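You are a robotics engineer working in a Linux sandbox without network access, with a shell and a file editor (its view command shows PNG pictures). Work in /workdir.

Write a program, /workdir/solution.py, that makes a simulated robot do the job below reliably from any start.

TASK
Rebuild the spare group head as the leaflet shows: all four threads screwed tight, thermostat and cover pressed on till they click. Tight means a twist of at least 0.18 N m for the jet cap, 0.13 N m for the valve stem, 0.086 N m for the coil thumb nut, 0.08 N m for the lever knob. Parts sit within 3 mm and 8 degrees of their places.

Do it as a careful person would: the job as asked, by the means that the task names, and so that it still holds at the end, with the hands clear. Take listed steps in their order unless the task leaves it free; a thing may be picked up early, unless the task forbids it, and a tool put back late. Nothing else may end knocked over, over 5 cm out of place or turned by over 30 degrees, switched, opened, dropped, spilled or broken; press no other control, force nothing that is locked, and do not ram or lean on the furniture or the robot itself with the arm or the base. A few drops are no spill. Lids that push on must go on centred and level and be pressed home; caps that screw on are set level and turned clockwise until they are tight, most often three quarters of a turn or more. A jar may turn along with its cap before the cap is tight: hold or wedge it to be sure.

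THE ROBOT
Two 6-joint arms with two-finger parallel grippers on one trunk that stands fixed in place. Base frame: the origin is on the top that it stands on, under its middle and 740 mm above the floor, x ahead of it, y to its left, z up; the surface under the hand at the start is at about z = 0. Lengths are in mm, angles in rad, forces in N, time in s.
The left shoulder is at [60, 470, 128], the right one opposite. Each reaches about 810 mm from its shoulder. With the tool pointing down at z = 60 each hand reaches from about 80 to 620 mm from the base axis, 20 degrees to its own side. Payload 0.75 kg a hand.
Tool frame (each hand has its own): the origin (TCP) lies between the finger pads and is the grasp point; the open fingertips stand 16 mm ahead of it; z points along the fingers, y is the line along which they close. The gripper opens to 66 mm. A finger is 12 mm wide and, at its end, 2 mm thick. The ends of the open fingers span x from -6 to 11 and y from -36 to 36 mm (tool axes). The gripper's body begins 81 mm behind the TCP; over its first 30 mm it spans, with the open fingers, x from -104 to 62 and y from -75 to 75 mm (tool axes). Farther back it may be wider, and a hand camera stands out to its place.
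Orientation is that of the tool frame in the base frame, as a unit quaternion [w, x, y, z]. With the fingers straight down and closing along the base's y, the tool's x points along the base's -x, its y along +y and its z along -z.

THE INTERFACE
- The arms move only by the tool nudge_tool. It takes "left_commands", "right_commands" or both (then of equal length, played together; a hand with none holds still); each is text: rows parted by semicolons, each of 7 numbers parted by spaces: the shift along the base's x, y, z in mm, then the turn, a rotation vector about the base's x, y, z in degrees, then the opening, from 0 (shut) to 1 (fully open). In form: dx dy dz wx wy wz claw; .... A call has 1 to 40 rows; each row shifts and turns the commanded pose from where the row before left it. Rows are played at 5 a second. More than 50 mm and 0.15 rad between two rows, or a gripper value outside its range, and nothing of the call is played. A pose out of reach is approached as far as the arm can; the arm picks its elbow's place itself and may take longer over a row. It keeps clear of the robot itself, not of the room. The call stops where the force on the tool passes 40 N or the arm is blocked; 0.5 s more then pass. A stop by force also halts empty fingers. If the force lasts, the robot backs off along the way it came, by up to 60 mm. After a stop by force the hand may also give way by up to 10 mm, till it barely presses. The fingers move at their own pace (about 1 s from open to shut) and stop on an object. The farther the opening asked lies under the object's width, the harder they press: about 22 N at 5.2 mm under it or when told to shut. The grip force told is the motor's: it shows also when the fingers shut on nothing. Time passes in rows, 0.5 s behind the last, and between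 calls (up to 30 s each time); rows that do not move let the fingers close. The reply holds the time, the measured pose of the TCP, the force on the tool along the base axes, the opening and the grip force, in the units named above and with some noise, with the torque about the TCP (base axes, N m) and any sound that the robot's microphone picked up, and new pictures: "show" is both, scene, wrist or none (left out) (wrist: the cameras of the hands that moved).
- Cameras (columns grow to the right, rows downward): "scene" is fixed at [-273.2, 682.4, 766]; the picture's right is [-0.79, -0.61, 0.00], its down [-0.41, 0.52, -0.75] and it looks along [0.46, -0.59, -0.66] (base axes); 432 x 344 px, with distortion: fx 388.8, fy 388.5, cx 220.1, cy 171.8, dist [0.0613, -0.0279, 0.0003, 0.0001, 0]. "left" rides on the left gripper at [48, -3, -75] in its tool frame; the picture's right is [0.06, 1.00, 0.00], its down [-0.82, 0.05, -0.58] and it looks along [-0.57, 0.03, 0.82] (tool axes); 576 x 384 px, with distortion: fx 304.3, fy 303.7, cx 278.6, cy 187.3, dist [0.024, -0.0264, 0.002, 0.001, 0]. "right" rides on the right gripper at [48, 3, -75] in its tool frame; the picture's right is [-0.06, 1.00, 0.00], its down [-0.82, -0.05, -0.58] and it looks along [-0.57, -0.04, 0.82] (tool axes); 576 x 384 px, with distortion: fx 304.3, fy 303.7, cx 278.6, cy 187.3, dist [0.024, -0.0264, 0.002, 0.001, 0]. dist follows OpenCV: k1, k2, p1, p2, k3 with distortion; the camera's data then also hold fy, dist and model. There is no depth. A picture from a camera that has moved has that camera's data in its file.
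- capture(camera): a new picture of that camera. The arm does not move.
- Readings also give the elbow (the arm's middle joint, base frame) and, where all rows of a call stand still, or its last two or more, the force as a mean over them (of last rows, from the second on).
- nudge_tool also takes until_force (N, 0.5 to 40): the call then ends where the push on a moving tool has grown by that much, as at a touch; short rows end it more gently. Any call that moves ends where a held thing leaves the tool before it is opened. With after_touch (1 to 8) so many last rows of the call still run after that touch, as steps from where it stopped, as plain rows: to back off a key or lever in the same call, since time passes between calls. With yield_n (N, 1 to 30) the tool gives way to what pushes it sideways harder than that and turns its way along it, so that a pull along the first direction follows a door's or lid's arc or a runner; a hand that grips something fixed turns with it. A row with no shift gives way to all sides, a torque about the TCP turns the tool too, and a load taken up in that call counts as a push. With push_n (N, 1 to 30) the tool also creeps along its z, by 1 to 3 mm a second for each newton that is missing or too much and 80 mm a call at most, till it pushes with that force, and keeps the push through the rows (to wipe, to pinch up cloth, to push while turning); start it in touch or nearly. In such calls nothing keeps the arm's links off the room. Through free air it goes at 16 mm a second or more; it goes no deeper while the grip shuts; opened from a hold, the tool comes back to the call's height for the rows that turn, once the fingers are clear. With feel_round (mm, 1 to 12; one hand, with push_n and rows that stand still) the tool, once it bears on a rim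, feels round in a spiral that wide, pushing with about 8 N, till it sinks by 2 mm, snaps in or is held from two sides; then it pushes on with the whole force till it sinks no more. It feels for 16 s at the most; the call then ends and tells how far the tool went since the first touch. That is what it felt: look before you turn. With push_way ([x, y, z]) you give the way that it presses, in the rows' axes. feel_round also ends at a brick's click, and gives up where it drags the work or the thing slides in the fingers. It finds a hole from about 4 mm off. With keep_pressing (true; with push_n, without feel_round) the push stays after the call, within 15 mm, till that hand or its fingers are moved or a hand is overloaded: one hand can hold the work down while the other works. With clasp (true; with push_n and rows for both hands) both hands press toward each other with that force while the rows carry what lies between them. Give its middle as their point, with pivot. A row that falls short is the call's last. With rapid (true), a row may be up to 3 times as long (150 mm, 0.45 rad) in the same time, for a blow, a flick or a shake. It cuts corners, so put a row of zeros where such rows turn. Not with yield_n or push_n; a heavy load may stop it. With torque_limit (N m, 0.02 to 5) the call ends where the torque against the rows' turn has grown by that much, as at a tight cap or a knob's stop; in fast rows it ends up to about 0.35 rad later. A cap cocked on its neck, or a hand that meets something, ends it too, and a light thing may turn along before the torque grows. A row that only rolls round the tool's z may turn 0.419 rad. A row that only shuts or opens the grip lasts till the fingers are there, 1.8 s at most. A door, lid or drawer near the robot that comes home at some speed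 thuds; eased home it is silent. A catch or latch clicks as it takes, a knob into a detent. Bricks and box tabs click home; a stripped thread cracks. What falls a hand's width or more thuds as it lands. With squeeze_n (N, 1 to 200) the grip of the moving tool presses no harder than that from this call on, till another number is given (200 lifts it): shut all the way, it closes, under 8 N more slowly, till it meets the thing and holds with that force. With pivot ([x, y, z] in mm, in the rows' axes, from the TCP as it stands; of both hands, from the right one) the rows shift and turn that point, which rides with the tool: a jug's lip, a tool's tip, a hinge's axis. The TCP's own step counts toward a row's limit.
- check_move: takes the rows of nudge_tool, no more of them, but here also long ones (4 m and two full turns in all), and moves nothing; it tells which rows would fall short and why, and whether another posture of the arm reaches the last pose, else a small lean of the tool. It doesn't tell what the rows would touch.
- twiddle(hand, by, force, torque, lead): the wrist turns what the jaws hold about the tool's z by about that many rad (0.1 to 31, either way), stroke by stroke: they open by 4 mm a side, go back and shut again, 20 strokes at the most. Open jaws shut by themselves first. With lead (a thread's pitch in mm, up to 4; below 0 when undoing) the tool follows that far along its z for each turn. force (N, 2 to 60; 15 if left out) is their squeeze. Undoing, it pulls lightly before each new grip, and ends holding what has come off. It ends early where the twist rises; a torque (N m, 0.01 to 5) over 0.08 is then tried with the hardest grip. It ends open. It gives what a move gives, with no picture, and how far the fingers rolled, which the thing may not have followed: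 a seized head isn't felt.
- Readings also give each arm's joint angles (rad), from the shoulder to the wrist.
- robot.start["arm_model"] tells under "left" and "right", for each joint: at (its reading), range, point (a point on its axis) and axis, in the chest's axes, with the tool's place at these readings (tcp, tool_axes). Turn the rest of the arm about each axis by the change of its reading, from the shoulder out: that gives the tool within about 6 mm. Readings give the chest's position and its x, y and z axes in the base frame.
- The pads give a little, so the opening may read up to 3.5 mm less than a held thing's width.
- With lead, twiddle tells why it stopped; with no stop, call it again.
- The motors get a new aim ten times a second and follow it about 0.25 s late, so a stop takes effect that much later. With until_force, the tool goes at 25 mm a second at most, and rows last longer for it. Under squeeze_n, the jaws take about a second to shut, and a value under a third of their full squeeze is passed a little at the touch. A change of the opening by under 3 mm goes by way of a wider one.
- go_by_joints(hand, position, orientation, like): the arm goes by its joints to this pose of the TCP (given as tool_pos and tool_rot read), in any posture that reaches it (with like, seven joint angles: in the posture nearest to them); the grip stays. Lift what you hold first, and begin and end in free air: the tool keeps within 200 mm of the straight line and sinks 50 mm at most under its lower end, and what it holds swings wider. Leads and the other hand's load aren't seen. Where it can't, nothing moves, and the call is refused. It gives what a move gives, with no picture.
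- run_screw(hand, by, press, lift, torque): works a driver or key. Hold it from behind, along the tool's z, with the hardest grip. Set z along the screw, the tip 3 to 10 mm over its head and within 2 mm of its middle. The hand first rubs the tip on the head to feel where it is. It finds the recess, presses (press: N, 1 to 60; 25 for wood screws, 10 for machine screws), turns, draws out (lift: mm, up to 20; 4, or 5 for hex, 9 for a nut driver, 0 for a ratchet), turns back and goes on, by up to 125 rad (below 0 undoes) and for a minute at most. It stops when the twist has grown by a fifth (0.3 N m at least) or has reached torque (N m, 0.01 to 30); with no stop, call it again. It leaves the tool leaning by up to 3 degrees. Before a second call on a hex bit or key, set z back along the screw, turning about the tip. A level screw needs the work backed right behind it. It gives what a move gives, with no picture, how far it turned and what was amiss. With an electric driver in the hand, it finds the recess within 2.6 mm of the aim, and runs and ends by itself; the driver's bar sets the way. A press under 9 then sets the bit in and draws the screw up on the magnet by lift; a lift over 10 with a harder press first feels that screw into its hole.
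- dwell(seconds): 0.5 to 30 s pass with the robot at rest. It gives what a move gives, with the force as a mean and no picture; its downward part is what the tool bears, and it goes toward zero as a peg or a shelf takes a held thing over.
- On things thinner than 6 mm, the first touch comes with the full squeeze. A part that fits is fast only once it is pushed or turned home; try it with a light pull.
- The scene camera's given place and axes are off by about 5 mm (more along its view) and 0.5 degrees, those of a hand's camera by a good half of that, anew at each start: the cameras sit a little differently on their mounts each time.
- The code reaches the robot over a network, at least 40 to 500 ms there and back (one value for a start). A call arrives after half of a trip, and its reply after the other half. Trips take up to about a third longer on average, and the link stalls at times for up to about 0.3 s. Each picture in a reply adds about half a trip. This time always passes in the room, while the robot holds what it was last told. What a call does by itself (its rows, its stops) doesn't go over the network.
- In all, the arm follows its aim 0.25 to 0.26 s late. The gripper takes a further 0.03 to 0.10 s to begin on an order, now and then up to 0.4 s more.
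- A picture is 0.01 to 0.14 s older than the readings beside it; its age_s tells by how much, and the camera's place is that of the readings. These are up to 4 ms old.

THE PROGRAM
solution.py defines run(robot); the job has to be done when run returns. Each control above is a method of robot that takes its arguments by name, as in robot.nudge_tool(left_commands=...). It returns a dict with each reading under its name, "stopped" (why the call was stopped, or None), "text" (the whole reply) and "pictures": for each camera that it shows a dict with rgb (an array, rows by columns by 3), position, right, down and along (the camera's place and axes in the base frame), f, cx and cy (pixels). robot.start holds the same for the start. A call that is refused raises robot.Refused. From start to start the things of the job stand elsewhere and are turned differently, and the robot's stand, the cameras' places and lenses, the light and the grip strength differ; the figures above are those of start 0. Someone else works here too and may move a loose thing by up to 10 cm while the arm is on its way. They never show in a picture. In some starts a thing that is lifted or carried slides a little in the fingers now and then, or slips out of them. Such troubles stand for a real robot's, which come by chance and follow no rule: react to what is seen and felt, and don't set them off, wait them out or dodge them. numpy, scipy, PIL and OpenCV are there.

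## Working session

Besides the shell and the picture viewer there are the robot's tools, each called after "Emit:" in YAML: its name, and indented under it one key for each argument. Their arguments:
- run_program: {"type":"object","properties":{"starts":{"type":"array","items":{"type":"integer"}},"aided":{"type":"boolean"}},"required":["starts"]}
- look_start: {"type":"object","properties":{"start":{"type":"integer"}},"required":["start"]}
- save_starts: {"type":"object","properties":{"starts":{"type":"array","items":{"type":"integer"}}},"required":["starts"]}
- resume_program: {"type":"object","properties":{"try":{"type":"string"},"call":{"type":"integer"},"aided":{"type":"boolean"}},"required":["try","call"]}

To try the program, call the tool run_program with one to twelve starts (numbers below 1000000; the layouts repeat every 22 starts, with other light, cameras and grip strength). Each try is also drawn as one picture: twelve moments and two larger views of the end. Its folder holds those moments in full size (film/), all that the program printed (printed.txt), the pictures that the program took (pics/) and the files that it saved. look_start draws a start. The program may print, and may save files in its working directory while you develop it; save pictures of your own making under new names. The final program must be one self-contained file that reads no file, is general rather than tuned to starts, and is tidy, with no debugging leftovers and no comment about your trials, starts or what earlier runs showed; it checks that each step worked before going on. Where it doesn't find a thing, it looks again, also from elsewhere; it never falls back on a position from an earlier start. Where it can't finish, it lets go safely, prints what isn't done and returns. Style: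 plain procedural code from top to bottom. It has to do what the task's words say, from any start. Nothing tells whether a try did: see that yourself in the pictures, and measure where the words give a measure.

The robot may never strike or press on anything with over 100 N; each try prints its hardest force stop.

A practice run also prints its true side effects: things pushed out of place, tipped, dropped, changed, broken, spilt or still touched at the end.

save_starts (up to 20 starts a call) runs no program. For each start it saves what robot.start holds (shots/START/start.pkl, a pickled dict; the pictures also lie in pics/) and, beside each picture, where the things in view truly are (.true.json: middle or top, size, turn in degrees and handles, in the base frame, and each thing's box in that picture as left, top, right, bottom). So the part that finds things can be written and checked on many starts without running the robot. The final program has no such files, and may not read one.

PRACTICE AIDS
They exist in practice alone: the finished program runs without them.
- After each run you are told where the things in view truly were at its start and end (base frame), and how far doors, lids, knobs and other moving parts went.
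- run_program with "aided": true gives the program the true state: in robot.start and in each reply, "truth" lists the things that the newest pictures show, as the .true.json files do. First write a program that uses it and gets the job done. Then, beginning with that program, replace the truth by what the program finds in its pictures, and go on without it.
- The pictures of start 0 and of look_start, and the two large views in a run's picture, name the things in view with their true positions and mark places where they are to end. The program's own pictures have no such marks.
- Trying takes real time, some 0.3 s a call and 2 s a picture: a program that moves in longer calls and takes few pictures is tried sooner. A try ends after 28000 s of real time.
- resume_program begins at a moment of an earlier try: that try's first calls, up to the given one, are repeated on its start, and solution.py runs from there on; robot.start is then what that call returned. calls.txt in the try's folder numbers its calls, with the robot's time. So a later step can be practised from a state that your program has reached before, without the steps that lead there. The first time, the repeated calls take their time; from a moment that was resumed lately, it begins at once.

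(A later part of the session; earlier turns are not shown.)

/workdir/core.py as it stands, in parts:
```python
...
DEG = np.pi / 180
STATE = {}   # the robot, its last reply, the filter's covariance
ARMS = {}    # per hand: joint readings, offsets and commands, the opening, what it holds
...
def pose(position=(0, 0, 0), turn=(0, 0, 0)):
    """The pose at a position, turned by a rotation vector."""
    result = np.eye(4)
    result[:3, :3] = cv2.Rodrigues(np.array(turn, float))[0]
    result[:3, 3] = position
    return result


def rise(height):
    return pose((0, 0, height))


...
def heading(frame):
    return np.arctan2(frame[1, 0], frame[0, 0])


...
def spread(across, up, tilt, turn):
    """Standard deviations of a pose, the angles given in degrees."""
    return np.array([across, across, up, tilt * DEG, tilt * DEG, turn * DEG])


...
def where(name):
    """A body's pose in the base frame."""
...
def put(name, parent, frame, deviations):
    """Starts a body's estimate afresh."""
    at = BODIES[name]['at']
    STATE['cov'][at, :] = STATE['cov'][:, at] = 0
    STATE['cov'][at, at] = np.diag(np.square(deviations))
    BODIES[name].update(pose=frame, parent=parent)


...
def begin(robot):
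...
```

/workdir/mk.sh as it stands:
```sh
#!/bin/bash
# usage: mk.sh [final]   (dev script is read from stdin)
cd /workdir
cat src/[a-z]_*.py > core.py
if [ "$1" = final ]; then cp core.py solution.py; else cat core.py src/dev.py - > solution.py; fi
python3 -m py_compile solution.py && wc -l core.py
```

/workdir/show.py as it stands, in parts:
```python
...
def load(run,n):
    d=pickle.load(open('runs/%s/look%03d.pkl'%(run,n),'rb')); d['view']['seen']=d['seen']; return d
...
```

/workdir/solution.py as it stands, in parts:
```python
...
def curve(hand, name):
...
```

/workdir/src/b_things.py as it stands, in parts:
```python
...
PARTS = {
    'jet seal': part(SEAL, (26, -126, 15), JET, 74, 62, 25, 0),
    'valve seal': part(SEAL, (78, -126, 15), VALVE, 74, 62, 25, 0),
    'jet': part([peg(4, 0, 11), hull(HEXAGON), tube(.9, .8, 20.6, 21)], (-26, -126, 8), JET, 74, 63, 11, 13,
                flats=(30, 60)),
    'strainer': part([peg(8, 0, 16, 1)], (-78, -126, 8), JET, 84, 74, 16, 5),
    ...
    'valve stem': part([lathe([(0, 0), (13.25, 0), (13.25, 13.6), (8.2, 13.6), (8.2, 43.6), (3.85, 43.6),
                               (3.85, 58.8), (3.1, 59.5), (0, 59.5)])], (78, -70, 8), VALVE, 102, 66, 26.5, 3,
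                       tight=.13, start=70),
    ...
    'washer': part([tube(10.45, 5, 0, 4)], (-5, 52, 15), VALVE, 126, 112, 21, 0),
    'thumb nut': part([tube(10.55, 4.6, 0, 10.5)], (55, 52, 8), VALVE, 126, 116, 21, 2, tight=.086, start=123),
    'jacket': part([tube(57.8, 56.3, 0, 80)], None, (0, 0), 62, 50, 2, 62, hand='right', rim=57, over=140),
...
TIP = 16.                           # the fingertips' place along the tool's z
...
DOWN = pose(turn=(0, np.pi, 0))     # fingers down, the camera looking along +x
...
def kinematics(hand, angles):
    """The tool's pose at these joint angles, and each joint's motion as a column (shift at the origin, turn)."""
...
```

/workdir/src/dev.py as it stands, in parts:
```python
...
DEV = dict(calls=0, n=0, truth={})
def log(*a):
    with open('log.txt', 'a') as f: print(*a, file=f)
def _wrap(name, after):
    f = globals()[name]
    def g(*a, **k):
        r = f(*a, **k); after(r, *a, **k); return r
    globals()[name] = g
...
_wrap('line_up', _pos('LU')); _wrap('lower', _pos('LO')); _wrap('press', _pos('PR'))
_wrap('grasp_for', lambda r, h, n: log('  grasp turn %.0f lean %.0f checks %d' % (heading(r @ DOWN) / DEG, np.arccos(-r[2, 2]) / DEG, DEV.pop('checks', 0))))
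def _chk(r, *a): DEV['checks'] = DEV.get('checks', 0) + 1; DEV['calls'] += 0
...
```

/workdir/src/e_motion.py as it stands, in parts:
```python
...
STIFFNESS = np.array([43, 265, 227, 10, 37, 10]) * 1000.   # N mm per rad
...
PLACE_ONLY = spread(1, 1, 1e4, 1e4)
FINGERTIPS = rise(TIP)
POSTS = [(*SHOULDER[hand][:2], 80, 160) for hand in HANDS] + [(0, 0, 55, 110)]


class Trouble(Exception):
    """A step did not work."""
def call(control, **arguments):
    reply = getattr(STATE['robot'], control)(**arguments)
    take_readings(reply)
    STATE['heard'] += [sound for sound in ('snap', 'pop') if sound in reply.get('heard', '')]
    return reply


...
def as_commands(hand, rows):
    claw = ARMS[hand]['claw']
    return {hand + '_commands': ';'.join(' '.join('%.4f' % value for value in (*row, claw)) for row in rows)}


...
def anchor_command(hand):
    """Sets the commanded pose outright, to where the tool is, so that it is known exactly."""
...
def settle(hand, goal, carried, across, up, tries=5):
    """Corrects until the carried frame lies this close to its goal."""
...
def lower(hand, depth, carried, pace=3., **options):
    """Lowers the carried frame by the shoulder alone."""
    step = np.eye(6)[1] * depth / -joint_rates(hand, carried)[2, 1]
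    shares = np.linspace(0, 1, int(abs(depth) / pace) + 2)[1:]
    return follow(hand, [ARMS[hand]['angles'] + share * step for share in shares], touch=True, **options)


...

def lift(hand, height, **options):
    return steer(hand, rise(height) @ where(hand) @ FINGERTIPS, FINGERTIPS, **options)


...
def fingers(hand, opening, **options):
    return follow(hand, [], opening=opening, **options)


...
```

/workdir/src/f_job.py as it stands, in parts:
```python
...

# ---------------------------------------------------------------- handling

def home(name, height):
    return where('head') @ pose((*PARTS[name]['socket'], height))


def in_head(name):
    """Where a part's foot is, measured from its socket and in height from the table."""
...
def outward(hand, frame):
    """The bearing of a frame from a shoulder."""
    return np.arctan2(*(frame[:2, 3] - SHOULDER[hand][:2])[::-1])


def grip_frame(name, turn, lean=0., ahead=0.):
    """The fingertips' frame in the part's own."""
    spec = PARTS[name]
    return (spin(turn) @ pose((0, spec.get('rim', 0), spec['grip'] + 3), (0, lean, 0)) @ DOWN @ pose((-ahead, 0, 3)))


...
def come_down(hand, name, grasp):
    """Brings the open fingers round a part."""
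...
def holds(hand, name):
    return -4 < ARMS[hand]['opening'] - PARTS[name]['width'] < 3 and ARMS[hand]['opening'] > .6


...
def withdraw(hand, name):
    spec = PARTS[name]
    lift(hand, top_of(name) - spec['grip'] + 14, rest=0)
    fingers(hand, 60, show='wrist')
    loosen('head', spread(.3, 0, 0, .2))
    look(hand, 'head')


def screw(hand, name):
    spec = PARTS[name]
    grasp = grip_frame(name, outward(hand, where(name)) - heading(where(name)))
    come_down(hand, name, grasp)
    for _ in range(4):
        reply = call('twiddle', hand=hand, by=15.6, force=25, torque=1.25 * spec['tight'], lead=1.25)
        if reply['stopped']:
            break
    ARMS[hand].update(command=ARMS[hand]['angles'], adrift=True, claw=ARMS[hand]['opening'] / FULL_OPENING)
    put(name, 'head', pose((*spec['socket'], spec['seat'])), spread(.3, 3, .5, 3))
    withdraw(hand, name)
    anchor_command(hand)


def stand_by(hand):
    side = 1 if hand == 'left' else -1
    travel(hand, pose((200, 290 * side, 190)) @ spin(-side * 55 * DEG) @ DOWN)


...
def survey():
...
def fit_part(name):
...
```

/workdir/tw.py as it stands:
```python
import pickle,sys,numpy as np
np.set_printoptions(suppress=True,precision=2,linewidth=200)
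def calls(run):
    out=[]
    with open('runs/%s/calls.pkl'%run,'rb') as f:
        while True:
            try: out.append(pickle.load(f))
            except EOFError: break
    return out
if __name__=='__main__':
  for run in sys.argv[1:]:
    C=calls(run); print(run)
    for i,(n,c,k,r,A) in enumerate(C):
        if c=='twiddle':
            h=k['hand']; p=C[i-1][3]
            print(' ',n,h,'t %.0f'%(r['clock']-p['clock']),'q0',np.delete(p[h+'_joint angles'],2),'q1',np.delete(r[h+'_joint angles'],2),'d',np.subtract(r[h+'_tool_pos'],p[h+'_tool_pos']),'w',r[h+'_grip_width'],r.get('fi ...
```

```bash
cd /workdir; sed -n '/def curve/,/def script/p' runs/015_start1/solution.py; python3 - <<'E'
from tw import *
C=calls('015_start1')
last=None
for n,c,k,r,A in C:
    t=r.get('truth')
    if t and n>80:
        t=t['things'] if isinstance(t,dict) else t
        s=' | '.join('%s %s yaw %s'%(x['name'][:10],x['foot_top_z'],x['yaw']) for x in t if any(w in x['name'] for w in ('coil','washer','nut','stem')))
        if s!=last: print(n,r['left_tool_pos'],r['left_joint angles'][-1],s)
        last=s
E
```

```text
def curve(hand, name):
    arm = ARMS[hand]; s = -1 if hand == 'left' else 1; out = []
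    come_down(hand, name, grip_frame(name, outward(hand, where(name)) - heading(where(name))))
    fingers(hand, 0, squeeze_n=200)
    def roll(d):
        aim = arm['command'].copy(); aim[5] += s * d
        r = call('nudge_tool', **as_commands(hand, rows_between(hand, arm['command'], aim) + [np.zeros(6)] * 2)); arm['command'] = aim
        t = [x for x in r['truth'] if name.split()[-1] in x['name']]
        out.append((d, s * aim[5], s * arm['angles'][5], r[hand + '_torque'][2], t[0]['yaw'] if t else 0, r.get('heard'), r[hand + '_tool_pos'], r[hand + '_gripper_force']))
        pickle.dump(out, open('curve.pkl', 'wb'))
    for d in [0] + [.005] * 6 + [-.01] * 10 + [-1.2, .6] + [.03] * 25 + [.02] * 25 + [.05] * 14 + [-.02] * 4: roll(d)
def script(robot):
81 [137.9, 57.4, 168.2] 0.546 solenoid c [80.0, 112.0] yaw -81.0 | thick wash [150.0, 154.0] yaw -81.0 | valve stem [66.0, 126.0] yaw -96.0 | coil thumb [8.0, 19.0] yaw -90.0
82 [137.6, 55.7, 153.5] 0.555 solenoid c [80.0, 112.0] yaw -81.0 | thick wash [135.0, 139.0] yaw -80.0 | valve stem [66.0, 126.0] yaw -96.0 | coil thumb [8.0, 19.0] yaw -90.0
83 [138.1, 56.5, 148.5] 0.553 solenoid c [80.0, 112.0] yaw -81.0 | thick wash [131.0, 135.0] yaw -81.0 | valve stem [66.0, 126.0] yaw -96.0 | coil thumb [8.0, 19.0] yaw -90.0
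84 [137.6, 56.6, 137.5] 0.553 solenoid c [80.0, 112.0] yaw -81.0 | thick wash [119.0, 124.0] yaw -81.0 | valve stem [66.0, 126.0] yaw -96.0 | coil thumb [8.0, 19.0] yaw -90.0
85 [137.8, 56.9, 129.6] 0.553 solenoid c [80.0, 112.0] yaw -81.0 | thick wash [112.0, 116.0] yaw -81.0 | valve stem [66.0, 126.0] yaw -96.0 | coil thumb [8.0, 19.0] yaw -90.0
91 [187.9, 208.9, 57.9] 0.117 thick wash [112.0, 116.0] yaw -81.0 | valve stem [66.0, 126.0] yaw -96.0 | coil thumb [8.0, 19.0] yaw -90.0
95 [187.5, 209.8, 42.9] 0.131 thick wash [112.0, 116.0] yaw -81.0 | valve stem [66.0, 126.0] yaw -96.0 | coil thumb [25.0, 36.0] yaw -90.0
96 [135.5, 59.4, 168.3] 0.559 solenoid c [80.0, 112.0] yaw -81.0 | thick wash [112.0, 116.0] yaw -81.0 | valve stem [66.0, 126.0] yaw -96.0 | coil thumb [150.0, 161.0] yaw -81.0
97 [136.9, 56.8, 153.1] 0.56 solenoid c [80.0, 112.0] yaw -81.0 | thick wash [112.0, 116.0] yaw -81.0 | valve stem [66.0, 126.0] yaw -96.0 | coil thumb [135.0, 146.0] yaw -81.0
98 [136.6, 56.9, 152.7] 0.56 solenoid c [80.0, 112.0] yaw -81.0 | thick wash [112.0, 116.0] yaw -81.0 | valve stem [66.0, 126.0] yaw -96.0 | coil thumb [134.0, 145.0] yaw -81.0
99 [135.8, 57.8, 150.4] 0.562 solenoid c [80.0, 112.0] yaw -81.0 | thick wash [112.0, 116.0] yaw -81.0 | valve stem [66.0, 126.0] yaw -96.0 | coil thumb [132.0, 143.0] yaw -81.0
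101 [136.8, 58.2, 149.9] 0.565 solenoid c [80.0, 112.0] yaw -81.0 | thick wash [112.0, 116.0] yaw -81.0 | valve stem [66.0, 126.0] yaw -96.0 | coil thumb [131.0, 143.0] yaw -81.0
102 [136.6, 58.2, 149.8] 0.562 solenoid c [80.0, 112.0] yaw -81.0 | thick wash [112.0, 116.0] yaw -81.0 | valve stem [66.0, 126.0] yaw -96.0 | coil thumb [131.0, 142.0] yaw -81.0
103 [136.2, 58.1, 141.6] 0.565 solenoid c [80.0, 112.0] yaw -81.0 | thick wash [112.0, 116.0] yaw -81.0 | valve stem [66.0, 126.0] yaw -96.0 | coil thumb [123.0, 134.0] yaw -79.0
104 [136.2, 58.3, 141.7] 0.565 solenoid c [80.0, 112.0] yaw -81.0 | thick wash [112.0, 116.0] yaw -81.0 | valve stem [66.0, 126.0] yaw -96.0 | coil thumb [123.0, 134.0] yaw -80.0
113 [135.6, 57.1, 146.0] 0.234 solenoid c [80.0, 112.0] yaw -81.0 | thick wash [112.0, 116.0] yaw -81.0 | valve stem [66.0, 126.0] yaw -96.0 | coil thumb [120.0, 131.0] yaw 111.0
114 [136.3, 56.8, 137.2] 0.396 solenoid c [80.0, 112.0] yaw -81.0 | thick wash [112.0, 116.0] yaw -81.0 | valve stem [66.0, 126.0] yaw -96.0 | coil thumb [117.0, 128.0] yaw -60.0
115 [135.7, 57.4, 127.2] 1.943 solenoid c [80.0, 112.0] yaw -141.0 | thick wash [112.0, 116.0] yaw 161.0 | valve stem [66.0, 126.0] yaw -97.0 | coil thumb [116.0, 127.0] yaw -81.0
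127 [136.0, 59.4, 135.4] 0.049 solenoid c [80.0, 112.0] yaw -141.0 | thick wash [112.0, 116.0] yaw 160.0 | valve stem [66.0, 126.0] yaw -97.0 | coil thumb [116.0, 127.0] yaw -81.0
129 [136.0, 59.4, 135.4] 0.04 solenoid c [80.0, 112.0] yaw -141.0 | thick wash [112.0, 116.0] yaw 160.0 | valve stem [66.0, 126.0] yaw -97.0 | coil thumb [116.0, 127.0] yaw -82.0
134 [136.0, 59.5, 135.3] 0.049 solenoid c [80.0, 112.0] yaw -141.0 | thick wash [112.0, 116.0] yaw 160.0 | valve stem [66.0, 126.0] yaw -97.0 | coil thumb [116.0, 127.0] yaw -81.0
135 [136.0, 59.5, 135.3] 0.054 solenoid c [80.0, 112.0] yaw -141.0 | thick wash [112.0, 116.0] yaw 161.0 | valve stem [66.0, 126.0] yaw -96.0 | coil thumb [116.0, 127.0] yaw -81.0
136 [136.0, 59.5, 135.3] 0.07 solenoid c [80.0, 112.0] yaw -141.0 | thick wash [112.0, 116.0] yaw 161.0 | valve stem [66.0, 126.0] yaw -96.0 | coil thumb [116.0, 127.0] yaw -80.0
138 [136.0, 59.5, 135.3] 0.082 solenoid c [80.0, 112.0] yaw -141.0 | thick wash [112.0, 116.0] yaw 161.0 | valve stem [66.0, 126.0] yaw -96.0 | coil thumb [116.0, 127.0] yaw -79.0
139 [135.9, 59.5, 135.3] 0.099 solenoid c [80.0, 112.0] yaw -141.0 | thick wash [112.0, 116.0] yaw 162.0 | valve stem [66.0, 126.0] yaw -96.0 | coil thumb [116.0, 127.0] yaw -78.0
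141 [135.9, 59.5, 135.3] 0.119 solenoid c [80.0, 112.0] yaw -141.0 | thick wash [112.0, 116.0] yaw 162.0 | valve stem [66.0, 126.0] yaw -96.0 | coil thumb [116.0, 127.0] yaw -77.0
142 [135.5, 58.9, 135.6] 1.307 solenoid c [80.0, 112.0] yaw -141.0 | thick wash [112.0, 116.0] yaw 162.0 | valve stem [66.0, 126.0] yaw -96.0 | coil thumb [116.0, 127.0] yaw -8.0
143 [135.7, 59.3, 135.4] 0.726 solenoid c [80.0, 112.0] yaw -141.0 | thick wash [112.0, 116.0] yaw 162.0 | valve stem [66.0, 126.0] yaw -96.0 | coil thumb [116.0, 127.0] yaw -42.0
144 [135.7, 59.3, 135.4] 0.696 solenoid c [80.0, 112.0] yaw -141.0 | thick wash [112.0, 116.0] yaw 162.0 | valve stem [66.0, 126.0] yaw -96.0 | coil thumb [116.0, 127.0] yaw -43.0
145 [135.7, 59.3, 135.4] 0.665 solenoid c [80.0, 112.0] yaw -141.0 | thick wash [112.0, 116.0] yaw 162.0 | valve stem [66.0, 126.0] yaw -96.0 | coil thumb [116.0, 127.0] yaw -45.0
146 [135.7, 59.3, 135.4] 0.635 solenoid c [80.0, 112.0] yaw -141.0 | thick wash [112.0, 116.0] yaw 162.0 | valve stem [66.0, 126.0] yaw -96.0 | coil thumb [116.0, 127.0] yaw -47.0
147 [135.7, 59.3, 135.4] 0.606 solenoid c [80.0, 112.0] yaw -141.0 | thick wash [112.0, 116.0] yaw 162.0 | valve stem [66.0, 126.0] yaw -96.0 | coil thumb [116.0, 127.0] yaw -49.0
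148 [135.7, 59.3, 135.4] 0.576 solenoid c [80.0, 112.0] yaw -141.0 | thick wash [112.0, 116.0] yaw 162.0 | valve stem [66.0, 126.0] yaw -96.0 | coil thumb [116.0, 127.0] yaw -50.0
149 [135.7, 59.3, 135.4] 0.55 solenoid c [80.0, 112.0] yaw -141.0 | thick wash [112.0, 116.0] yaw 162.0 | valve stem [66.0, 126.0] yaw -96.0 | coil thumb [116.0, 127.0] yaw -52.0
150 [135.8, 59.3, 135.4] 0.517 solenoid c [80.0, 112.0] yaw -141.0 | thick wash [112.0, 116.0] yaw 162.0 | valve stem [66.0, 126.0] yaw -96.0 | coil thumb [116.0, 127.0] yaw -54.0
151 [135.8, 59.3, 135.4] 0.483 solenoid c [80.0, 112.0] yaw -141.0 | thick wash [112.0, 116.0] yaw 162.0 | valve stem [66.0, 126.0] yaw -96.0 | coil thumb [116.0, 127.0] yaw -56.0
152 [135.8, 59.4, 135.4] 0.459 solenoid c [80.0, 112.0] yaw -141.0 | thick wash [112.0, 116.0] yaw 162.0 | valve stem [66.0, 126.0] yaw -96.0 | coil thumb [116.0, 127.0] yaw -57.0
153 [135.8, 59.4, 135.3] 0.424 solenoid c [80.0, 112.0] yaw -141.0 | thick wash [112.0, 116.0] yaw 162.0 | valve stem [66.0, 126.0] yaw -96.0 | coil thumb [116.0, 127.0] yaw -59.0
154 [135.8, 59.4, 135.3] 0.394 solenoid c [80.0, 112.0] yaw -141.0 | thick wash [112.0, 116.0] yaw 162.0 | valve stem [66.0, 126.0] yaw -96.0 | coil thumb [116.0, 127.0] yaw -61.0
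155 [135.8, 59.4, 135.3] 0.368 solenoid c [80.0, 112.0] yaw -141.0 | thick wash [112.0, 116.0] yaw 162.0 | valve stem [66.0, 126.0] yaw -96.0 | coil thumb [116.0, 127.0] yaw -62.0
156 [135.8, 59.4, 135.3] 0.335 solenoid c [80.0, 112.0] yaw -141.0 | thick wash [112.0, 116.0] yaw 162.0 | valve stem [66.0, 126.0] yaw -96.0 | coil thumb [116.0, 127.0] yaw -64.0
157 [135.9, 59.4, 135.3] 0.305 solenoid c [80.0, 112.0] yaw -141.0 | thick wash [112.0, 116.0] yaw 162.0 | valve stem [66.0, 126.0] yaw -96.0 | coil thumb [116.0, 127.0] yaw -66.0
158 [135.9, 59.4, 135.3] 0.274 solenoid c [80.0, 112.0] yaw -141.0 | thick wash [112.0, 116.0] yaw 162.0 | valve stem [66.0, 126.0] yaw -96.0 | coil thumb [116.0, 127.0] yaw -67.0
159 [135.9, 59.4, 135.3] 0.25 solenoid c [80.0, 112.0] yaw -141.0 | thick wash [112.0, 116.0] yaw 161.0 | valve stem [66.0, 126.0] yaw -96.0 | coil thumb [116.0, 127.0] yaw -69.0
160 [135.9, 59.4, 135.3] 0.218 solenoid c [80.0, 112.0] yaw -141.0 | thick wash [112.0, 116.0] yaw 161.0 | valve stem [66.0, 126.0] yaw -96.0 | coil thumb [116.0, 127.0] yaw -71.0
161 [135.9, 59.4, 135.3] 0.187 solenoid c [80.0, 112.0] yaw -141.0 | thick wash [112.0, 116.0] yaw 161.0 | valve stem [66.0, 126.0] yaw -96.0 | coil thumb [116.0, 127.0] yaw -72.0
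162 [135.9, 59.4, 135.3] 0.159 solenoid c [80.0, 112.0] yaw -141.0 | thick wash [112.0, 116.0] yaw 161.0 | valve stem [66.0, 126.0] yaw -96.0 | coil thumb [116.0, 127.0] yaw -74.0
163 [136.0, 59.4, 135.3] 0.126 solenoid c [80.0, 112.0] yaw -141.0 | thick wash [112.0, 116.0] yaw 161.0 | valve stem [66.0, 126.0] yaw -96.0 | coil thumb [116.0, 127.0] yaw -76.0
164 [136.0, 59.4, 135.3] 0.096 solenoid c [80.0, 112.0] yaw -141.0 | thick wash [112.0, 116.0] yaw 160.0 | valve stem [66.0, 126.0] yaw -96.0 | coil thumb [116.0, 127.0] yaw -78.0
165 [136.0, 59.4, 135.3] 0.07 solenoid c [80.0, 112.0] yaw -141.0 | thick wash [112.0, 116.0] yaw 160.0 | valve stem [66.0, 126.0] yaw -96.0 | coil thumb [116.0, 127.0] yaw -79.0
166 [136.0, 59.4, 135.2] 0.04 solenoid c [80.0, 112.0] yaw -141.0 | thick wash [112.0, 116.0] yaw 160.0 | valve stem [66.0, 126.0] yaw -96.0 | coil thumb [116.0, 127.0] yaw -81.0
167 [136.0, 59.4, 135.2] 0.01 solenoid c [80.0, 112.0] yaw -141.0 | thick wash [112.0, 116.0] yaw 160.0 | valve stem [66.0, 126.0] yaw -96.0 | coil thumb [116.0, 127.0] yaw -82.0
168 [136.0, 59.4, 135.2] -0.017 solenoid c [80.0, 112.0] yaw -141.0 | thick wash [112.0, 116.0] yaw 159.0 | valve stem [66.0, 126.0] yaw -96.0 | coil thumb [116.0, 127.0] yaw -84.0
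169 [136.0, 59.4, 135.2] -0.038 solenoid c [80.0, 112.0] yaw -141.0 | thick wash [112.0, 116.0] yaw 159.0 | valve stem [66.0, 126.0] yaw -96.0 | coil thumb [116.0, 127.0] yaw -85.0
170 [136.1, 59.4, 135.2] -0.058 solenoid c [80.0, 112.0] yaw -141.0 | thick wash [112.0, 116.0] yaw 159.0 | valve stem [66.0, 126.0] yaw -96.0 | coil thumb [116.0, 127.0] yaw -86.0
171 [136.1, 59.4, 135.2] -0.079 solenoid c [80.0, 112.0] yaw -141.0 | thick wash [112.0, 116.0] yaw 158.0 | valve stem [66.0, 126.0] yaw -96.0 | coil thumb [116.0, 127.0] yaw -87.0
172 [136.1, 59.4, 135.2] -0.101 solenoid c [80.0, 112.0] yaw -141.0 | thick wash [112.0, 116.0] yaw 158.0 | valve stem [66.0, 126.0] yaw -96.0 | coil thumb [116.0, 127.0] yaw -89.0
173 [136.1, 59.4, 135.2] -0.12 solenoid c [80.0, 112.0] yaw -141.0 | thick wash [112.0, 116.0] yaw 158.0 | valve stem [66.0, 126.0] yaw -96.0 | coil thumb [116.0, 127.0] yaw -90.0
174 [136.1, 59.4, 135.2] -0.141 solenoid c [80.0, 112.0] yaw -141.0 | thick wash [112.0, 116.0] yaw 157.0 | valve stem [66.0, 126.0] yaw -96.0 | coil thumb [116.0, 127.0] yaw -91.0
175 [136.1, 59.4, 135.2] -0.162 solenoid c [80.0, 112.0] yaw -142.0 | thick wash [112.0, 116.0] yaw 157.0 | valve stem [66.0, 126.0] yaw -96.0 | coil thumb [116.0, 127.0] yaw -92.0
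176 [136.1, 59.4, 135.2] -0.18 solenoid c [80.0, 112.0] yaw -142.0 | thick wash [112.0, 116.0] yaw 157.0 | valve stem [66.0, 126.0] yaw -96.0 | coil thumb [116.0, 127.0] yaw -93.0
177 [136.1, 59.4, 135.2] -0.201 solenoid c [80.0, 112.0] yaw -142.0 | thick wash [112.0, 116.0] yaw 156.0 | valve stem [66.0, 126.0] yaw -96.0 | coil thumb [116.0, 127.0] yaw -94.0
178 [136.2, 59.4, 135.2] -0.222 solenoid c [80.0, 112.0] yaw -142.0 | thick wash [112.0, 116.0] yaw 156.0 | valve stem [66.0, 126.0] yaw -96.0 | coil thumb [116.0, 127.0] yaw -96.0
179 [136.1, 59.4, 135.2] -0.239 solenoid c [80.0, 112.0] yaw -142.0 | thick wash [112.0, 116.0] yaw 155.0 | valve stem [66.0, 126.0] yaw -97.0 | coil thumb [116.0, 127.0] yaw -97.0
180 [136.2, 59.4, 135.2] -0.258 solenoid c [80.0, 112.0] yaw -142.0 | thick wash [112.0, 116.0] yaw 155.0 | valve stem [66.0, 126.0] yaw -97.0 | coil thumb [116.0, 127.0] yaw -98.0
181 [136.2, 59.4, 135.2] -0.274 solenoid c [80.0, 112.0] yaw -142.0 | thick wash [112.0, 116.0] yaw 155.0 | valve stem [66.0, 126.0] yaw -97.0 | coil thumb [116.0, 127.0] yaw -99.0
182 [136.2, 59.4, 135.2] -0.291 solenoid c [80.0, 112.0] yaw -142.0 | thick wash [112.0, 116.0] yaw 154.0 | valve stem [66.0, 126.0] yaw -97.0 | coil thumb [116.0, 127.0] yaw -99.0
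183 [136.2, 59.4, 135.2] -0.325 solenoid c [80.0, 112.0] yaw -142.0 | thick wash [112.0, 116.0] yaw 154.0 | valve stem [66.0, 126.0] yaw -97.0 | coil thumb [116.0, 127.0] yaw -101.0
184 [136.2, 59.4, 135.1] -0.333 solenoid c [80.0, 112.0] yaw -142.0 | thick wash [112.0, 116.0] yaw 153.0 | valve stem [66.0, 126.0] yaw -97.0 | coil thumb [116.0, 127.0] yaw -102.0
185 [136.2, 59.4, 135.1] -0.354 solenoid c [80.0, 112.0] yaw -142.0 | thick wash [112.0, 116.0] yaw 153.0 | valve stem [66.0, 126.0] yaw -97.0 | coil thumb [116.0, 127.0] yaw -103.0
186 [136.2, 59.4, 135.1] -0.372 solenoid c [80.0, 112.0] yaw -143.0 | thick wash [112.0, 116.0] yaw 152.0 | valve stem [66.0, 126.0] yaw -97.0 | coil thumb [116.0, 127.0] yaw -104.0
187 [136.2, 59.4, 135.1] -0.393 solenoid c [80.0, 112.0] yaw -143.0 | thick wash [112.0, 116.0] yaw 152.0 | valve stem [66.0, 126.0] yaw -97.0 | coil thumb [116.0, 127.0] yaw -105.0
188 [136.3, 59.3, 135.1] -0.415 solenoid c [80.0, 112.0] yaw -143.0 | thick wash [112.0, 116.0] yaw 151.0 | valve stem [66.0, 126.0] yaw -97.0 | coil thumb [116.0, 127.0] yaw -106.0
189 [136.3, 59.4, 135.1] -0.433 solenoid c [80.0, 112.0] yaw -143.0 | thick wash [112.0, 116.0] yaw 151.0 | valve stem [66.0, 126.0] yaw -97.0 | coil thumb [116.0, 127.0] yaw -107.0
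190 [136.3, 59.3, 135.1] -0.452 solenoid c [80.0, 112.0] yaw -143.0 | thick wash [112.0, 116.0] yaw 150.0 | valve stem [66.0, 126.0] yaw -97.0 | coil thumb [116.0, 127.0] yaw -108.0
191 [136.3, 59.3, 135.1] -0.473 solenoid c [80.0, 112.0] yaw -143.0 | thick wash [112.0, 116.0] yaw 150.0 | valve stem [66.0, 126.0] yaw -97.0 | coil thumb [116.0, 127.0] yaw -109.0
192 [136.3, 59.3, 135.1] -0.487 solenoid c [80.0, 112.0] yaw -143.0 | thick wash [112.0, 116.0] yaw 149.0 | valve stem [66.0, 126.0] yaw -97.0 | coil thumb [116.0, 127.0] yaw -110.0
193 [136.3, 59.3, 135.1] -0.503 solenoid c [80.0, 112.0] yaw -144.0 | thick wash [112.0, 116.0] yaw 149.0 | valve stem [66.0, 126.0] yaw -98.0 | coil thumb [116.0, 127.0] yaw -110.0
195 [136.2, 59.3, 134.9] -0.595 solenoid c [80.0, 112.0] yaw -144.0 | thick wash [112.0, 116.0] yaw 148.0 | valve stem [66.0, 126.0] yaw -98.0 | coil thumb [116.0, 127.0] yaw -111.0
196 [136.5, 59.7, 134.9] -0.648 solenoid c [80.0, 112.0] yaw -145.0 | thick wash [112.0, 116.0] yaw 148.0 | valve stem [66.0, 126.0] yaw -99.0 | coil thumb [116.0, 127.0] yaw -111.0
197 [136.6, 60.0, 134.9] -0.698 solenoid c [80.0, 112.0] yaw -145.0 | thick wash [112.0, 116.0] yaw 147.0 | valve stem [66.0, 126.0] yaw -99.0 | coil thumb [116.0, 127.0] yaw -111.0
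198 [136.9, 60.3, 134.9] -0.756 solenoid c [80.0, 112.0] yaw -146.0 | thick wash [112.0, 116.0] yaw 147.0 | valve stem [66.0, 126.0] yaw -100.0 | coil thumb [116.0, 127.0] yaw -112.0
200 [137.8, 60.9, 134.9] -0.859 solenoid c [80.0, 112.0] yaw -146.0 | thick wash [112.0, 116.0] yaw 146.0 | valve stem [66.0, 126.0] yaw -100.0 | coil thumb [116.0, 127.0] yaw -112.0
201 [138.2, 60.9, 134.8] -0.915 solenoid c [80.0, 112.0] yaw -146.0 | thick wash [112.0, 116.0] yaw 146.0 | valve stem [66.0, 126.0] yaw -100.0 | coil thumb [116.0, 127.0] yaw -113.0
202 [138.5, 61.0, 134.8] -0.951 solenoid c [80.0, 112.0] yaw -147.0 | thick wash [112.0, 116.0] yaw 146.0 | valve stem [66.0, 126.0] yaw -101.0 | coil thumb [116.0, 127.0] yaw -113.0
206 [141.0, 61.5, 134.6] -1.161 solenoid c [80.0, 112.0] yaw -147.0 | thick wash [112.0, 116.0] yaw 145.0 | valve stem [66.0, 126.0] yaw -101.0 | coil thumb [116.0, 127.0] yaw -113.0
209 [141.4, 61.6, 134.6] -1.196 solenoid c [80.0, 112.0] yaw -147.0 | thick wash [112.0, 116.0] yaw 146.0 | valve stem [66.0, 126.0] yaw -101.0 | coil thumb [116.0, 127.0] yaw -113.0
210 [141.4, 61.7, 134.6] -1.178 solenoid c [80.0, 112.0] yaw -147.0 | thick wash [112.0, 116.0] yaw 146.0 | valve stem [66.0, 126.0] yaw -101.0 | coil thumb [116.0, 127.0] yaw -112.0
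211 [141.3, 61.8, 134.6] -1.164 solenoid c [80.0, 112.0] yaw -147.0 | thick wash [112.0, 116.0] yaw 147.0 | valve stem [66.0, 126.0] yaw -101.0 | coil thumb [116.0, 127.0] yaw -111.0
```

```bash
cd /workdir
python3 - <<'E'
import pickle,numpy as np
for run in ('015_start0','015_start1','015_start2'):
    o=pickle.load(open('runs/%s/curve.pkl'%run,'rb')); print(run,'grip',o[0][7])
    print(' '.join('%.2f:%d(%d)'%(x[1]-o[0][1],1000*(x[1]-x[2]),x[4]) for x in o[16:][::2]))
    print(' xy',[np.round(np.subtract(x[6],o[0][6]),0).tolist() for x in o[18::12]])
E
```

```text
015_start0 grip 22.1
-0.07:-24(-115) -0.67:10(-103) -0.61:8(-106) -0.55:13(-108) -0.49:17(-110) -0.43:24(-112) -0.37:21(-114) -0.31:19(-115) -0.25:19(-116) -0.19:22(-117) -0.13:16(-117) -0.07:7(-118) -0.01:12(-118) 0.05:7(-118) 0.10:6(-118) 0.14:5(-118) 0.18:9(-118) 0.22:18(-119) 0.26:23(-119) 0.30:20(-119) 0.34:16(-120) 0.38:18(-120) 0.42:16(-121) 0.46:12(-121) 0.50:5(-121) 0.54:8(-121) 0.58:10(-122) 0.68:10(-122) 0.78:16(-122) 0.88:17(-122) 0.98:5(-122) 1.08:9(-122) 1.18:8(-122) 1.28:4(-122) 1.24:-30(-122) 1.20:-32(-122)
 xy [[0.0, -0.0, -0.0], [-0.0, 0.0, -1.0], [-0.0, 3.0, -1.0], [-0.0, 1.0, -1.0], [1.0, 3.0, -2.0], [4.0, 2.0, -2.0]]
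015_start1 grip 33.9
-0.07:-2(-77) -0.67:5(-42) -0.61:3(-45) -0.55:4(-49) -0.49:8(-52) -0.43:1(-56) -0.37:2(-59) -0.31:6(-62) -0.25:4(-66) -0.19:8(-69) -0.13:5(-72) -0.07:4(-76) -0.01:8(-79) 0.05:8(-82) 0.10:10(-85) 0.14:10(-87) 0.18:8(-90) 0.22:6(-92) 0.26:7(-94) 0.30:9(-97) 0.34:14(-99) 0.38:4(-101) 0.42:15(-103) 0.46:15(-105) 0.50:15(-107) 0.54:14(-109) 0.58:26(-110) 0.68:33(-111) 0.78:30(-111) 0.88:23(-112) 0.98:13(-113) 1.08:7(-113) 1.18:13(-113) 1.28:20(-113) 1.24:-7(-113) 1.20:-14(-111)
 xy [[-0.0, -0.0, 0.0], [-0.0, 0.0, -0.0], [0.0, 0.0, -0.0], [0.0, 0.0, -0.0], [0.0, -0.0, -0.0], [4.0, 2.0, -1.0]]
015_start2 grip 23.2
-0.07:-14(0) -0.67:9(0) -0.61:3(0) -0.55:5(0) -0.49:2(0) -0.43:11(0) -0.37:8(0) -0.31:8(0) -0.25:13(0) -0.19:18(0) -0.13:14(0) -0.07:23(0) -0.01:20(0) 0.05:27(0) 0.10:19(0) 0.14:22(0) 0.18:8(0) 0.22:17(0) 0.26:11(0) 0.30:6(0) 0.34:9(0) 0.38:11(0) 0.42:5(0) 0.46:21(0) 0.50:16(0) 0.54:14(0) 0.58:12(0) 0.68:13(0) 0.78:10(0) 0.88:3(0) 0.98:19(0) 1.08:20(0) 1.18:16(0) 1.28:9(0) 1.24:-14(0) 1.20:-22(0)
 xy [[0.0, -0.0, -0.0], [0.0, -0.0, -0.0], [0.0, 0.0, -0.0], [0.0, 0.0, -1.0], [0.0, -0.0, -2.0], [-1.0, -0.0, -2.0]]
```

```bash
cd /workdir; python3 - <<'E'
import pickle,numpy as np
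for run in ('015_start0','015_start1','015_start2'):
    o=pickle.load(open('runs/%s/curve.pkl'%run,'rb')); print(run,'grip',o[0][7])
    L=np.array([1000*(x[1]-x[2]) for x in o]); T=np.array([100*x[3] for x in o])
    print(' lag',' '.join('%d'%v for v in L)); print(' trq',' '.join('%d'%v for v in T)); print(np.polyfit(L,T,1), np.std(T-np.polyval(np.polyfit(L,T,1),L)))
E
python3 - <<'E'
from tw import *
for run in ('015_start0','015_start2'):
  C=calls(run)
  for n,c,k,r,A in C:
    if c=='twiddle': print(run,n,r[k['hand']+'_torque'],r[k['hand']+'_grip_width'],[ (x['name'],x['yaw'],x['foot_top_z']) for x in r['truth'] if 'cap' in x['name']])
  print([r[('left' if run[-1]=='0' else 'right')+'_grip_width'] for n,c,k,r,A in C[-70::2]])
E
```

```text
015_start0 grip 22.1
 lag 0 3 7 12 6 11 6 -3 -13 -20 -22 -20 -25 -18 -21 -25 -24 -13 10 10 8 12 13 15 17 18 24 22 21 21 19 16 19 23 22 20 16 11 7 16 12 6 7 7 6 9 5 9 9 12 18 13 23 15 20 13 16 17 18 19 16 16 12 9 5 9 8 7 10 20 10 11 16 10 17 13 5 8 9 13 8 16 4 -15 -30 -33 -32
 trq -2 -1 7 10 13 11 12 -1 -6 -16 -22 -28 -19 -23 -21 -28 -18 -4 10 10 18 20 21 26 21 26 33 30 36 36 26 27 28 33 32 25 31 13 21 22 24 10 9 6 11 9 13 14 16 20 25 27 32 26 26 25 27 28 27 30 33 27 30 17 12 16 15 20 19 24 13 17 17 27 28 25 4 17 15 16 20 21 5 -6 -23 -32 -38
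[1.16297189 4.90741105] 4.76864946252887
015_start1 grip 33.9
 lag 0 4 7 12 8 12 13 1 -4 -2 -7 -1 -7 -9 -1 -2 -2 -14 5 4 3 3 4 4 8 5 1 7 2 2 6 3 4 2 8 6 5 7 4 4 8 8 8 11 10 10 10 8 8 7 6 8 7 6 9 10 14 17 4 15 15 16 15 13 15 16 14 21 26 25 33 31 30 23 23 20 13 27 7 10 13 17 20 0 -7 -9 -14
 trq -2 -2 3 1 7 4 5 -1 -2 -3 -8 -3 -5 -8 -3 -5 -5 -5 4 0 5 2 3 3 4 1 1 1 3 1 6 2 5 7 4 6 4 6 5 5 9 3 4 9 5 3 6 11 10 10 9 9 10 9 7 10 9 11 10 13 13 14 12 11 14 16 10 21 23 27 37 36 36 30 27 27 15 40 12 17 15 20 20 3 -10 -6 -16
[ 1.03095317 -0.91570093] 3.9776213043750963
015_start2 grip 23.2
 lag 0 5 9 14 14 19 16 5 -2 -12 -13 -6 -13 -5 -7 -6 -14 -11 9 7 3 0 5 6 2 14 11 16 8 12 8 16 13 9 18 19 14 12 23 24 20 28 27 23 19 19 22 14 8 18 17 14 11 16 6 10 9 9 11 14 5 15 21 22 16 21 14 20 12 15 13 12 10 9 3 9 19 18 20 16 16 14 9 -12 -14 -26 -22
 trq 6 2 10 12 18 16 14 14 -5 -7 -12 -10 -8 -9 -4 -11 -11 -6 0 1 3 2 6 7 5 5 9 12 10 13 6 13 16 13 10 15 16 16 28 33 25 30 27 24 26 23 23 20 15 16 18 15 16 12 12 15 8 13 13 18 12 28 32 28 28 25 32 26 26 24 22 18 16 9 8 15 28 25 33 28 25 22 19 4 -14 -15 -15
[0.97893967 3.30468406] 5.5532100785775675
015_start0 48 [0.08, 0.03, 0.0] 65.9 [('jet cap', 124.0, [67.0, 97.0])]
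015_start0 49 [0.05, 0.01, 0.05] 40.7 [('jet cap', -117.0, [66.0, 96.0])]
[25.8, 25.8, 25.5, 25.5, 25.7, 25.7, 25.8, 26.2, 25.9, 26.2, 25.9, 25.3, 25.4, 25.5, 25.4, 25.4, 25.5, 25.5, 25.6, 25.8, 26.0, 25.9, 25.9, 25.8, 25.6, 25.7, 25.1, 25.6, 25.7, 25.9, 25.3, 24.8, 24.8, 24.3, 24.3]
015_start2 33 [0.06, 0.01, 0.0] 38.5 [('jet cap', -90.0, [8.0, 38.0])]
015_start2 34 [0.11, -0.04, -0.02] 37.4 [('jet cap', -90.0, [8.0, 38.0])]
015_start2 35 [0.05, -0.05, -0.01] 35.8 [('jet cap', -90.0, [8.0, 38.0])]
[23.7, 23.7, 23.7, 23.7, 23.7, 23.7, 23.7, 23.7, 23.7, 23.7, 23.7, 23.4, 23.8, 24.5, 24.3, 24.3, 24.3, 24.3, 23.9, 23.8, 23.6, 23.5, 23.9, 23.8, 23.9, 24.1, 24.3, 24.3, 24.2, 23.9, 23.9, 24.3, 24.2, 24.2, 24.2]
```

```bash
cd /workdir; python3 - <<'E'
import re
p='src/e_motion.py'; s=open(p).read()
s=s.replace('''def lift(hand, height, **options):''','''def wrist_angle(hand):
    """How far the last joint stands clockwise, seen from above."""
    return CLOCKWISE[hand] * ARMS[hand]['angles'][5]


def roll(hand, angle, pace=.4, rest=1, **options):
    """Turns the last joint alone until its command stands at this angle, clockwise."""
    arm = ARMS[hand]
    turn = angle - CLOCKWISE[hand] * arm['command'][5]
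    count = int(abs(turn) / pace) + 1
    row = np.r_[0, 0, 0, kinematics(hand, arm['command'])[0][:3, 2] * turn / count / DEG]
    if call('nudge_tool', **as_commands(hand, [row] * count + [np.zeros(6)] * rest), **options)['stopped']:
        arm.update(command=arm['angles'], adrift=True)
        return False
    arm['command'] = np.r_[arm['command'][:5], CLOCKWISE[hand] * angle]
    return True


def twist(hand):
    """The torque with which the hand turns clockwise, in N m."""
    return -np.dot(STATE['reply'][hand + '_torque'], kinematics(hand, ARMS[hand]['angles'])[0][:3, 2])


def lift(hand, height, **options):''')
s=s.replace('''FINGERTIPS = rise(TIP)
''','''FINGERTIPS = rise(TIP)
CLOCKWISE = dict(left=-1, right=1)
''')
open(p,'w').write(s)
p='src/f_job.py'; s=open(p).read()
a=s.index('def screw('); b=s.index('def stand_by')
s=s[:a]+'''def take_anew(hand, name, angle, squeeze):
    """Opens, winds the wrist back to an angle and grips the part again on its axis."""
    fingers(hand, PARTS[name]['width'] + 7)
    roll(hand, angle)
    turn = heading(where(hand) @ DOWN) - heading(where(name))
    settle(hand, where(name) @ grip_frame(name, turn), FINGERTIPS, 1, 1.2, tries=3)
    fingers(hand, 0, squeeze_n=squeeze)
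    if not holds(hand, name):
        raise Trouble(f'the fingers lost the {name} on its thread')


def tighten(hand, name):
    """Turns slowly with the hardest grip. Tells whether the part then stands up to more than the twist asked for."""
    wanted = PARTS[name]['tight'] + WRIST_FRICTION
    take_anew(hand, name, -.8, 200)
    if roll(hand, .7, pace=.04, torque_limit=wanted):
        return False
    for _ in range(15):
        roll(hand, wrist_angle(hand) + 1000 * (wanted + .1) / STIFFNESS[5], rest=6)
        if twist(hand) > wanted:
            return True
    return False


def screw(hand, name):
    spec = PARTS[name]
    come_down(hand, name, grip_frame(name, outward(hand, where(name)) - heading(where(name))))
    height = spec['start']
    for _ in range(int((spec['start'] - spec['seat']) / PITCH) + 6):
        take_anew(hand, name, -SWING, 16)
        lower(hand, PITCH, FINGERTIPS, rest=0)
        free = roll(hand, SWING, torque_limit=.1)
        height = max(spec['seat'], height - PITCH * (wrist_angle(hand) + SWING) / (2 * np.pi))
        put(name, 'head', pose((*spec['socket'], height)), spread(.3, 2, .5, 3))
        if not free and tighten(hand, name):
            break
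    else:
        raise Trouble(f'the {name} does not tighten')
    fingers(hand, spec['width'] + 7)
    withdraw(hand, name)
    anchor_command(hand)


'''+s[b:]
s=s.replace('''# ---------------------------------------------------------------- handling
''','''# ---------------------------------------------------------------- handling

PITCH = 1.25            # of all four threads
SWING = 2.75            # how far the wrist rolls to either side
WRIST_FRICTION = .08    # N m that the torque reading may hold beyond the true twist

''')
open(p,'w').write(s)
p='src/b_things.py'; s=open(p).read()
s=s.replace("VALVE, 102, 66, 26.5, 3,","VALVE, 102, 66, 26.5, 4,").replace("VALVE, 126, 116, 21, 2, tight","VALVE, 126, 116, 21, 3, tight")
open(p,'w').write(s)
p='src/dev.py'; s=open(p).read()
s=s.replace("_wrap('grasp_for'","""def _roll(r, hand, angle, *a, **k):
    rp = STATE['reply']; n = DEV.get('part'); T = [x for x in (rp.get('truth') or []) if n.split()[-1] in x['name']]
    log('  %d RO %.2f t%.0f -> %s %.3f tw %.2f w%.1f tip' % (DEV['calls'], angle, rp['clock'], r, wrist_angle(hand), twist(hand), rp[hand + '_grip_width']), (inv(home(n, 0)) @ where(hand) @ FINGERTIPS)[:3, 3], 'F', rp[hand + '_ft_force'], *[(x['yaw'], x['tilt'], x['foot_top_z'][0]) for x in T[:1]])
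_wrap('roll', _roll)
_wrap('grasp_for'""")
open(p,'w').write(s)
E
./mk.sh <<'E'
def script(robot):
    k = int(os.getcwd().split('start')[-1]) if 'start' in os.getcwd() else -1
    begin(robot); survey()
    names = list(PARTS)
    todo = {0: names[:1] + names[4:5], 4: names[1:2] + names[7:8], 1: names[1:2] + names[7:8] + names[12:15], 2: names[15:17]}.get(k, names)
    for name in todo: fit_part(name)
E
cat fake.py | head -60; OPENBLAS_NUM_THREADS=1 timeout 500 python3 fake.py 2>&1 | tail -5
```

```text
1140 core.py
# crude offline robot, only to catch exceptions
import pickle,numpy as np,os,sys
os.makedirs('/tmp/fk',exist_ok=True); src=open('/workdir/solution.py').read(); st=pickle.load(open('/workdir/shots/0/start.pkl','rb')); os.chdir('/tmp/fk'); os.system('rm -f *')
G={}; exec(src,G)
class R:
    start=st
    def __init__(s): s.r=dict(st); s.q={h:G['joint_angles'](st,h) for h in('left','right')}; s.a=dict(s.q)
    def nudge_tool(s,show=None,**k):
        s.r=dict(s.r)
        for h in s.q:
            if h+'_commands' in k:
                for row in k[h+'_commands'].split(';'):
                    v=np.array(row.split(),float); assert np.linalg.norm(v[:3])<=50 and np.linalg.norm(v[3:6])<8.6
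                    T=G['kinematics'](h,s.q[h])[0]; g=G['pose'](turn=np.radians(v[3:6]))@T; g[:3,3]=T[:3,3]+v[:3]
                    for _ in range(4): T,c=G['kinematics'](h,s.q[h]); s.q[h]=s.q[h]+np.linalg.solve(G['rates_at'](c,T),G['difference'](g,T))
                    re=np.linalg.norm(T[:2,3]-G['SHOULDER'][h][:2]); m=s.q[h]+np.array([0,.07*re-22,5,0,1,0])/1000+np.random.randn(6)*.0007; w=np.array([3.3,5+.03*re,5.5,3.5,4,1.5])/1000; s.a[h]=np.clip(s.a[h],m-w,m+w)
                    s.r['clock']+=.2; s.r[h+'_grip_width']=v[6]*66 or G['PARTS'][G['DEV']['part']]['width']
                T=G['kinematics'](h,s.a[h])[0]; s.r[h+'_tool_pos']=T[:3,3]; s.r[h+'_tool_rot']=np.roll(G['Rotation'].from_matrix(T[:3,:3]).as_quat(),1); s.r[h+'_joint angles']=np.insert(s.a[h],2,0)
        return s.r
    def capture(s,**k): return s.r
    twiddle=dwell=go_by_joints=capture
    def check_move(s,**k): return dict(text='')
G["look"]=lambda *a,**k: {}
G["run"](R())
  File "/workdir/fake.py", line 13, in nudge_tool
    v=np.array(row.split(),float); assert np.linalg.norm(v[:3])<=50 and np.linalg.norm(v[3:6])<8.6
                                          ^^^^^^^^^^^^^^^^^^^^^^^^^^^^^^^^^^^^^^^^^^^^^^^^^^^^^^^^
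AssertionError
```

```bash
cd /workdir; sed -i 's/<8.6/<24/' fake.py; sed -i "s/^        return s.r$/        s.r['stopped']='torque' if 'torque_limit' in k else None; s.r['left_torque']=s.r['right_torque']=[0,0,.4]\n        return s.r/" fake.py; OPENBLAS_NUM_THREADS=1 timeout 500 python3 fake.py 2>&1 | tail -5; tail -3 /tmp/fk/log.txt
```

```text
  File "<string>", line 1207, in g
  File "<string>", line 973, in pick
  File "<string>", line 964, in come_down
Trouble: the fingers did not get round the plunger

Trouble: the fingers did not get round the plunger

END calls 120 clock 137.80000000000072 cpu 12.859232341
```

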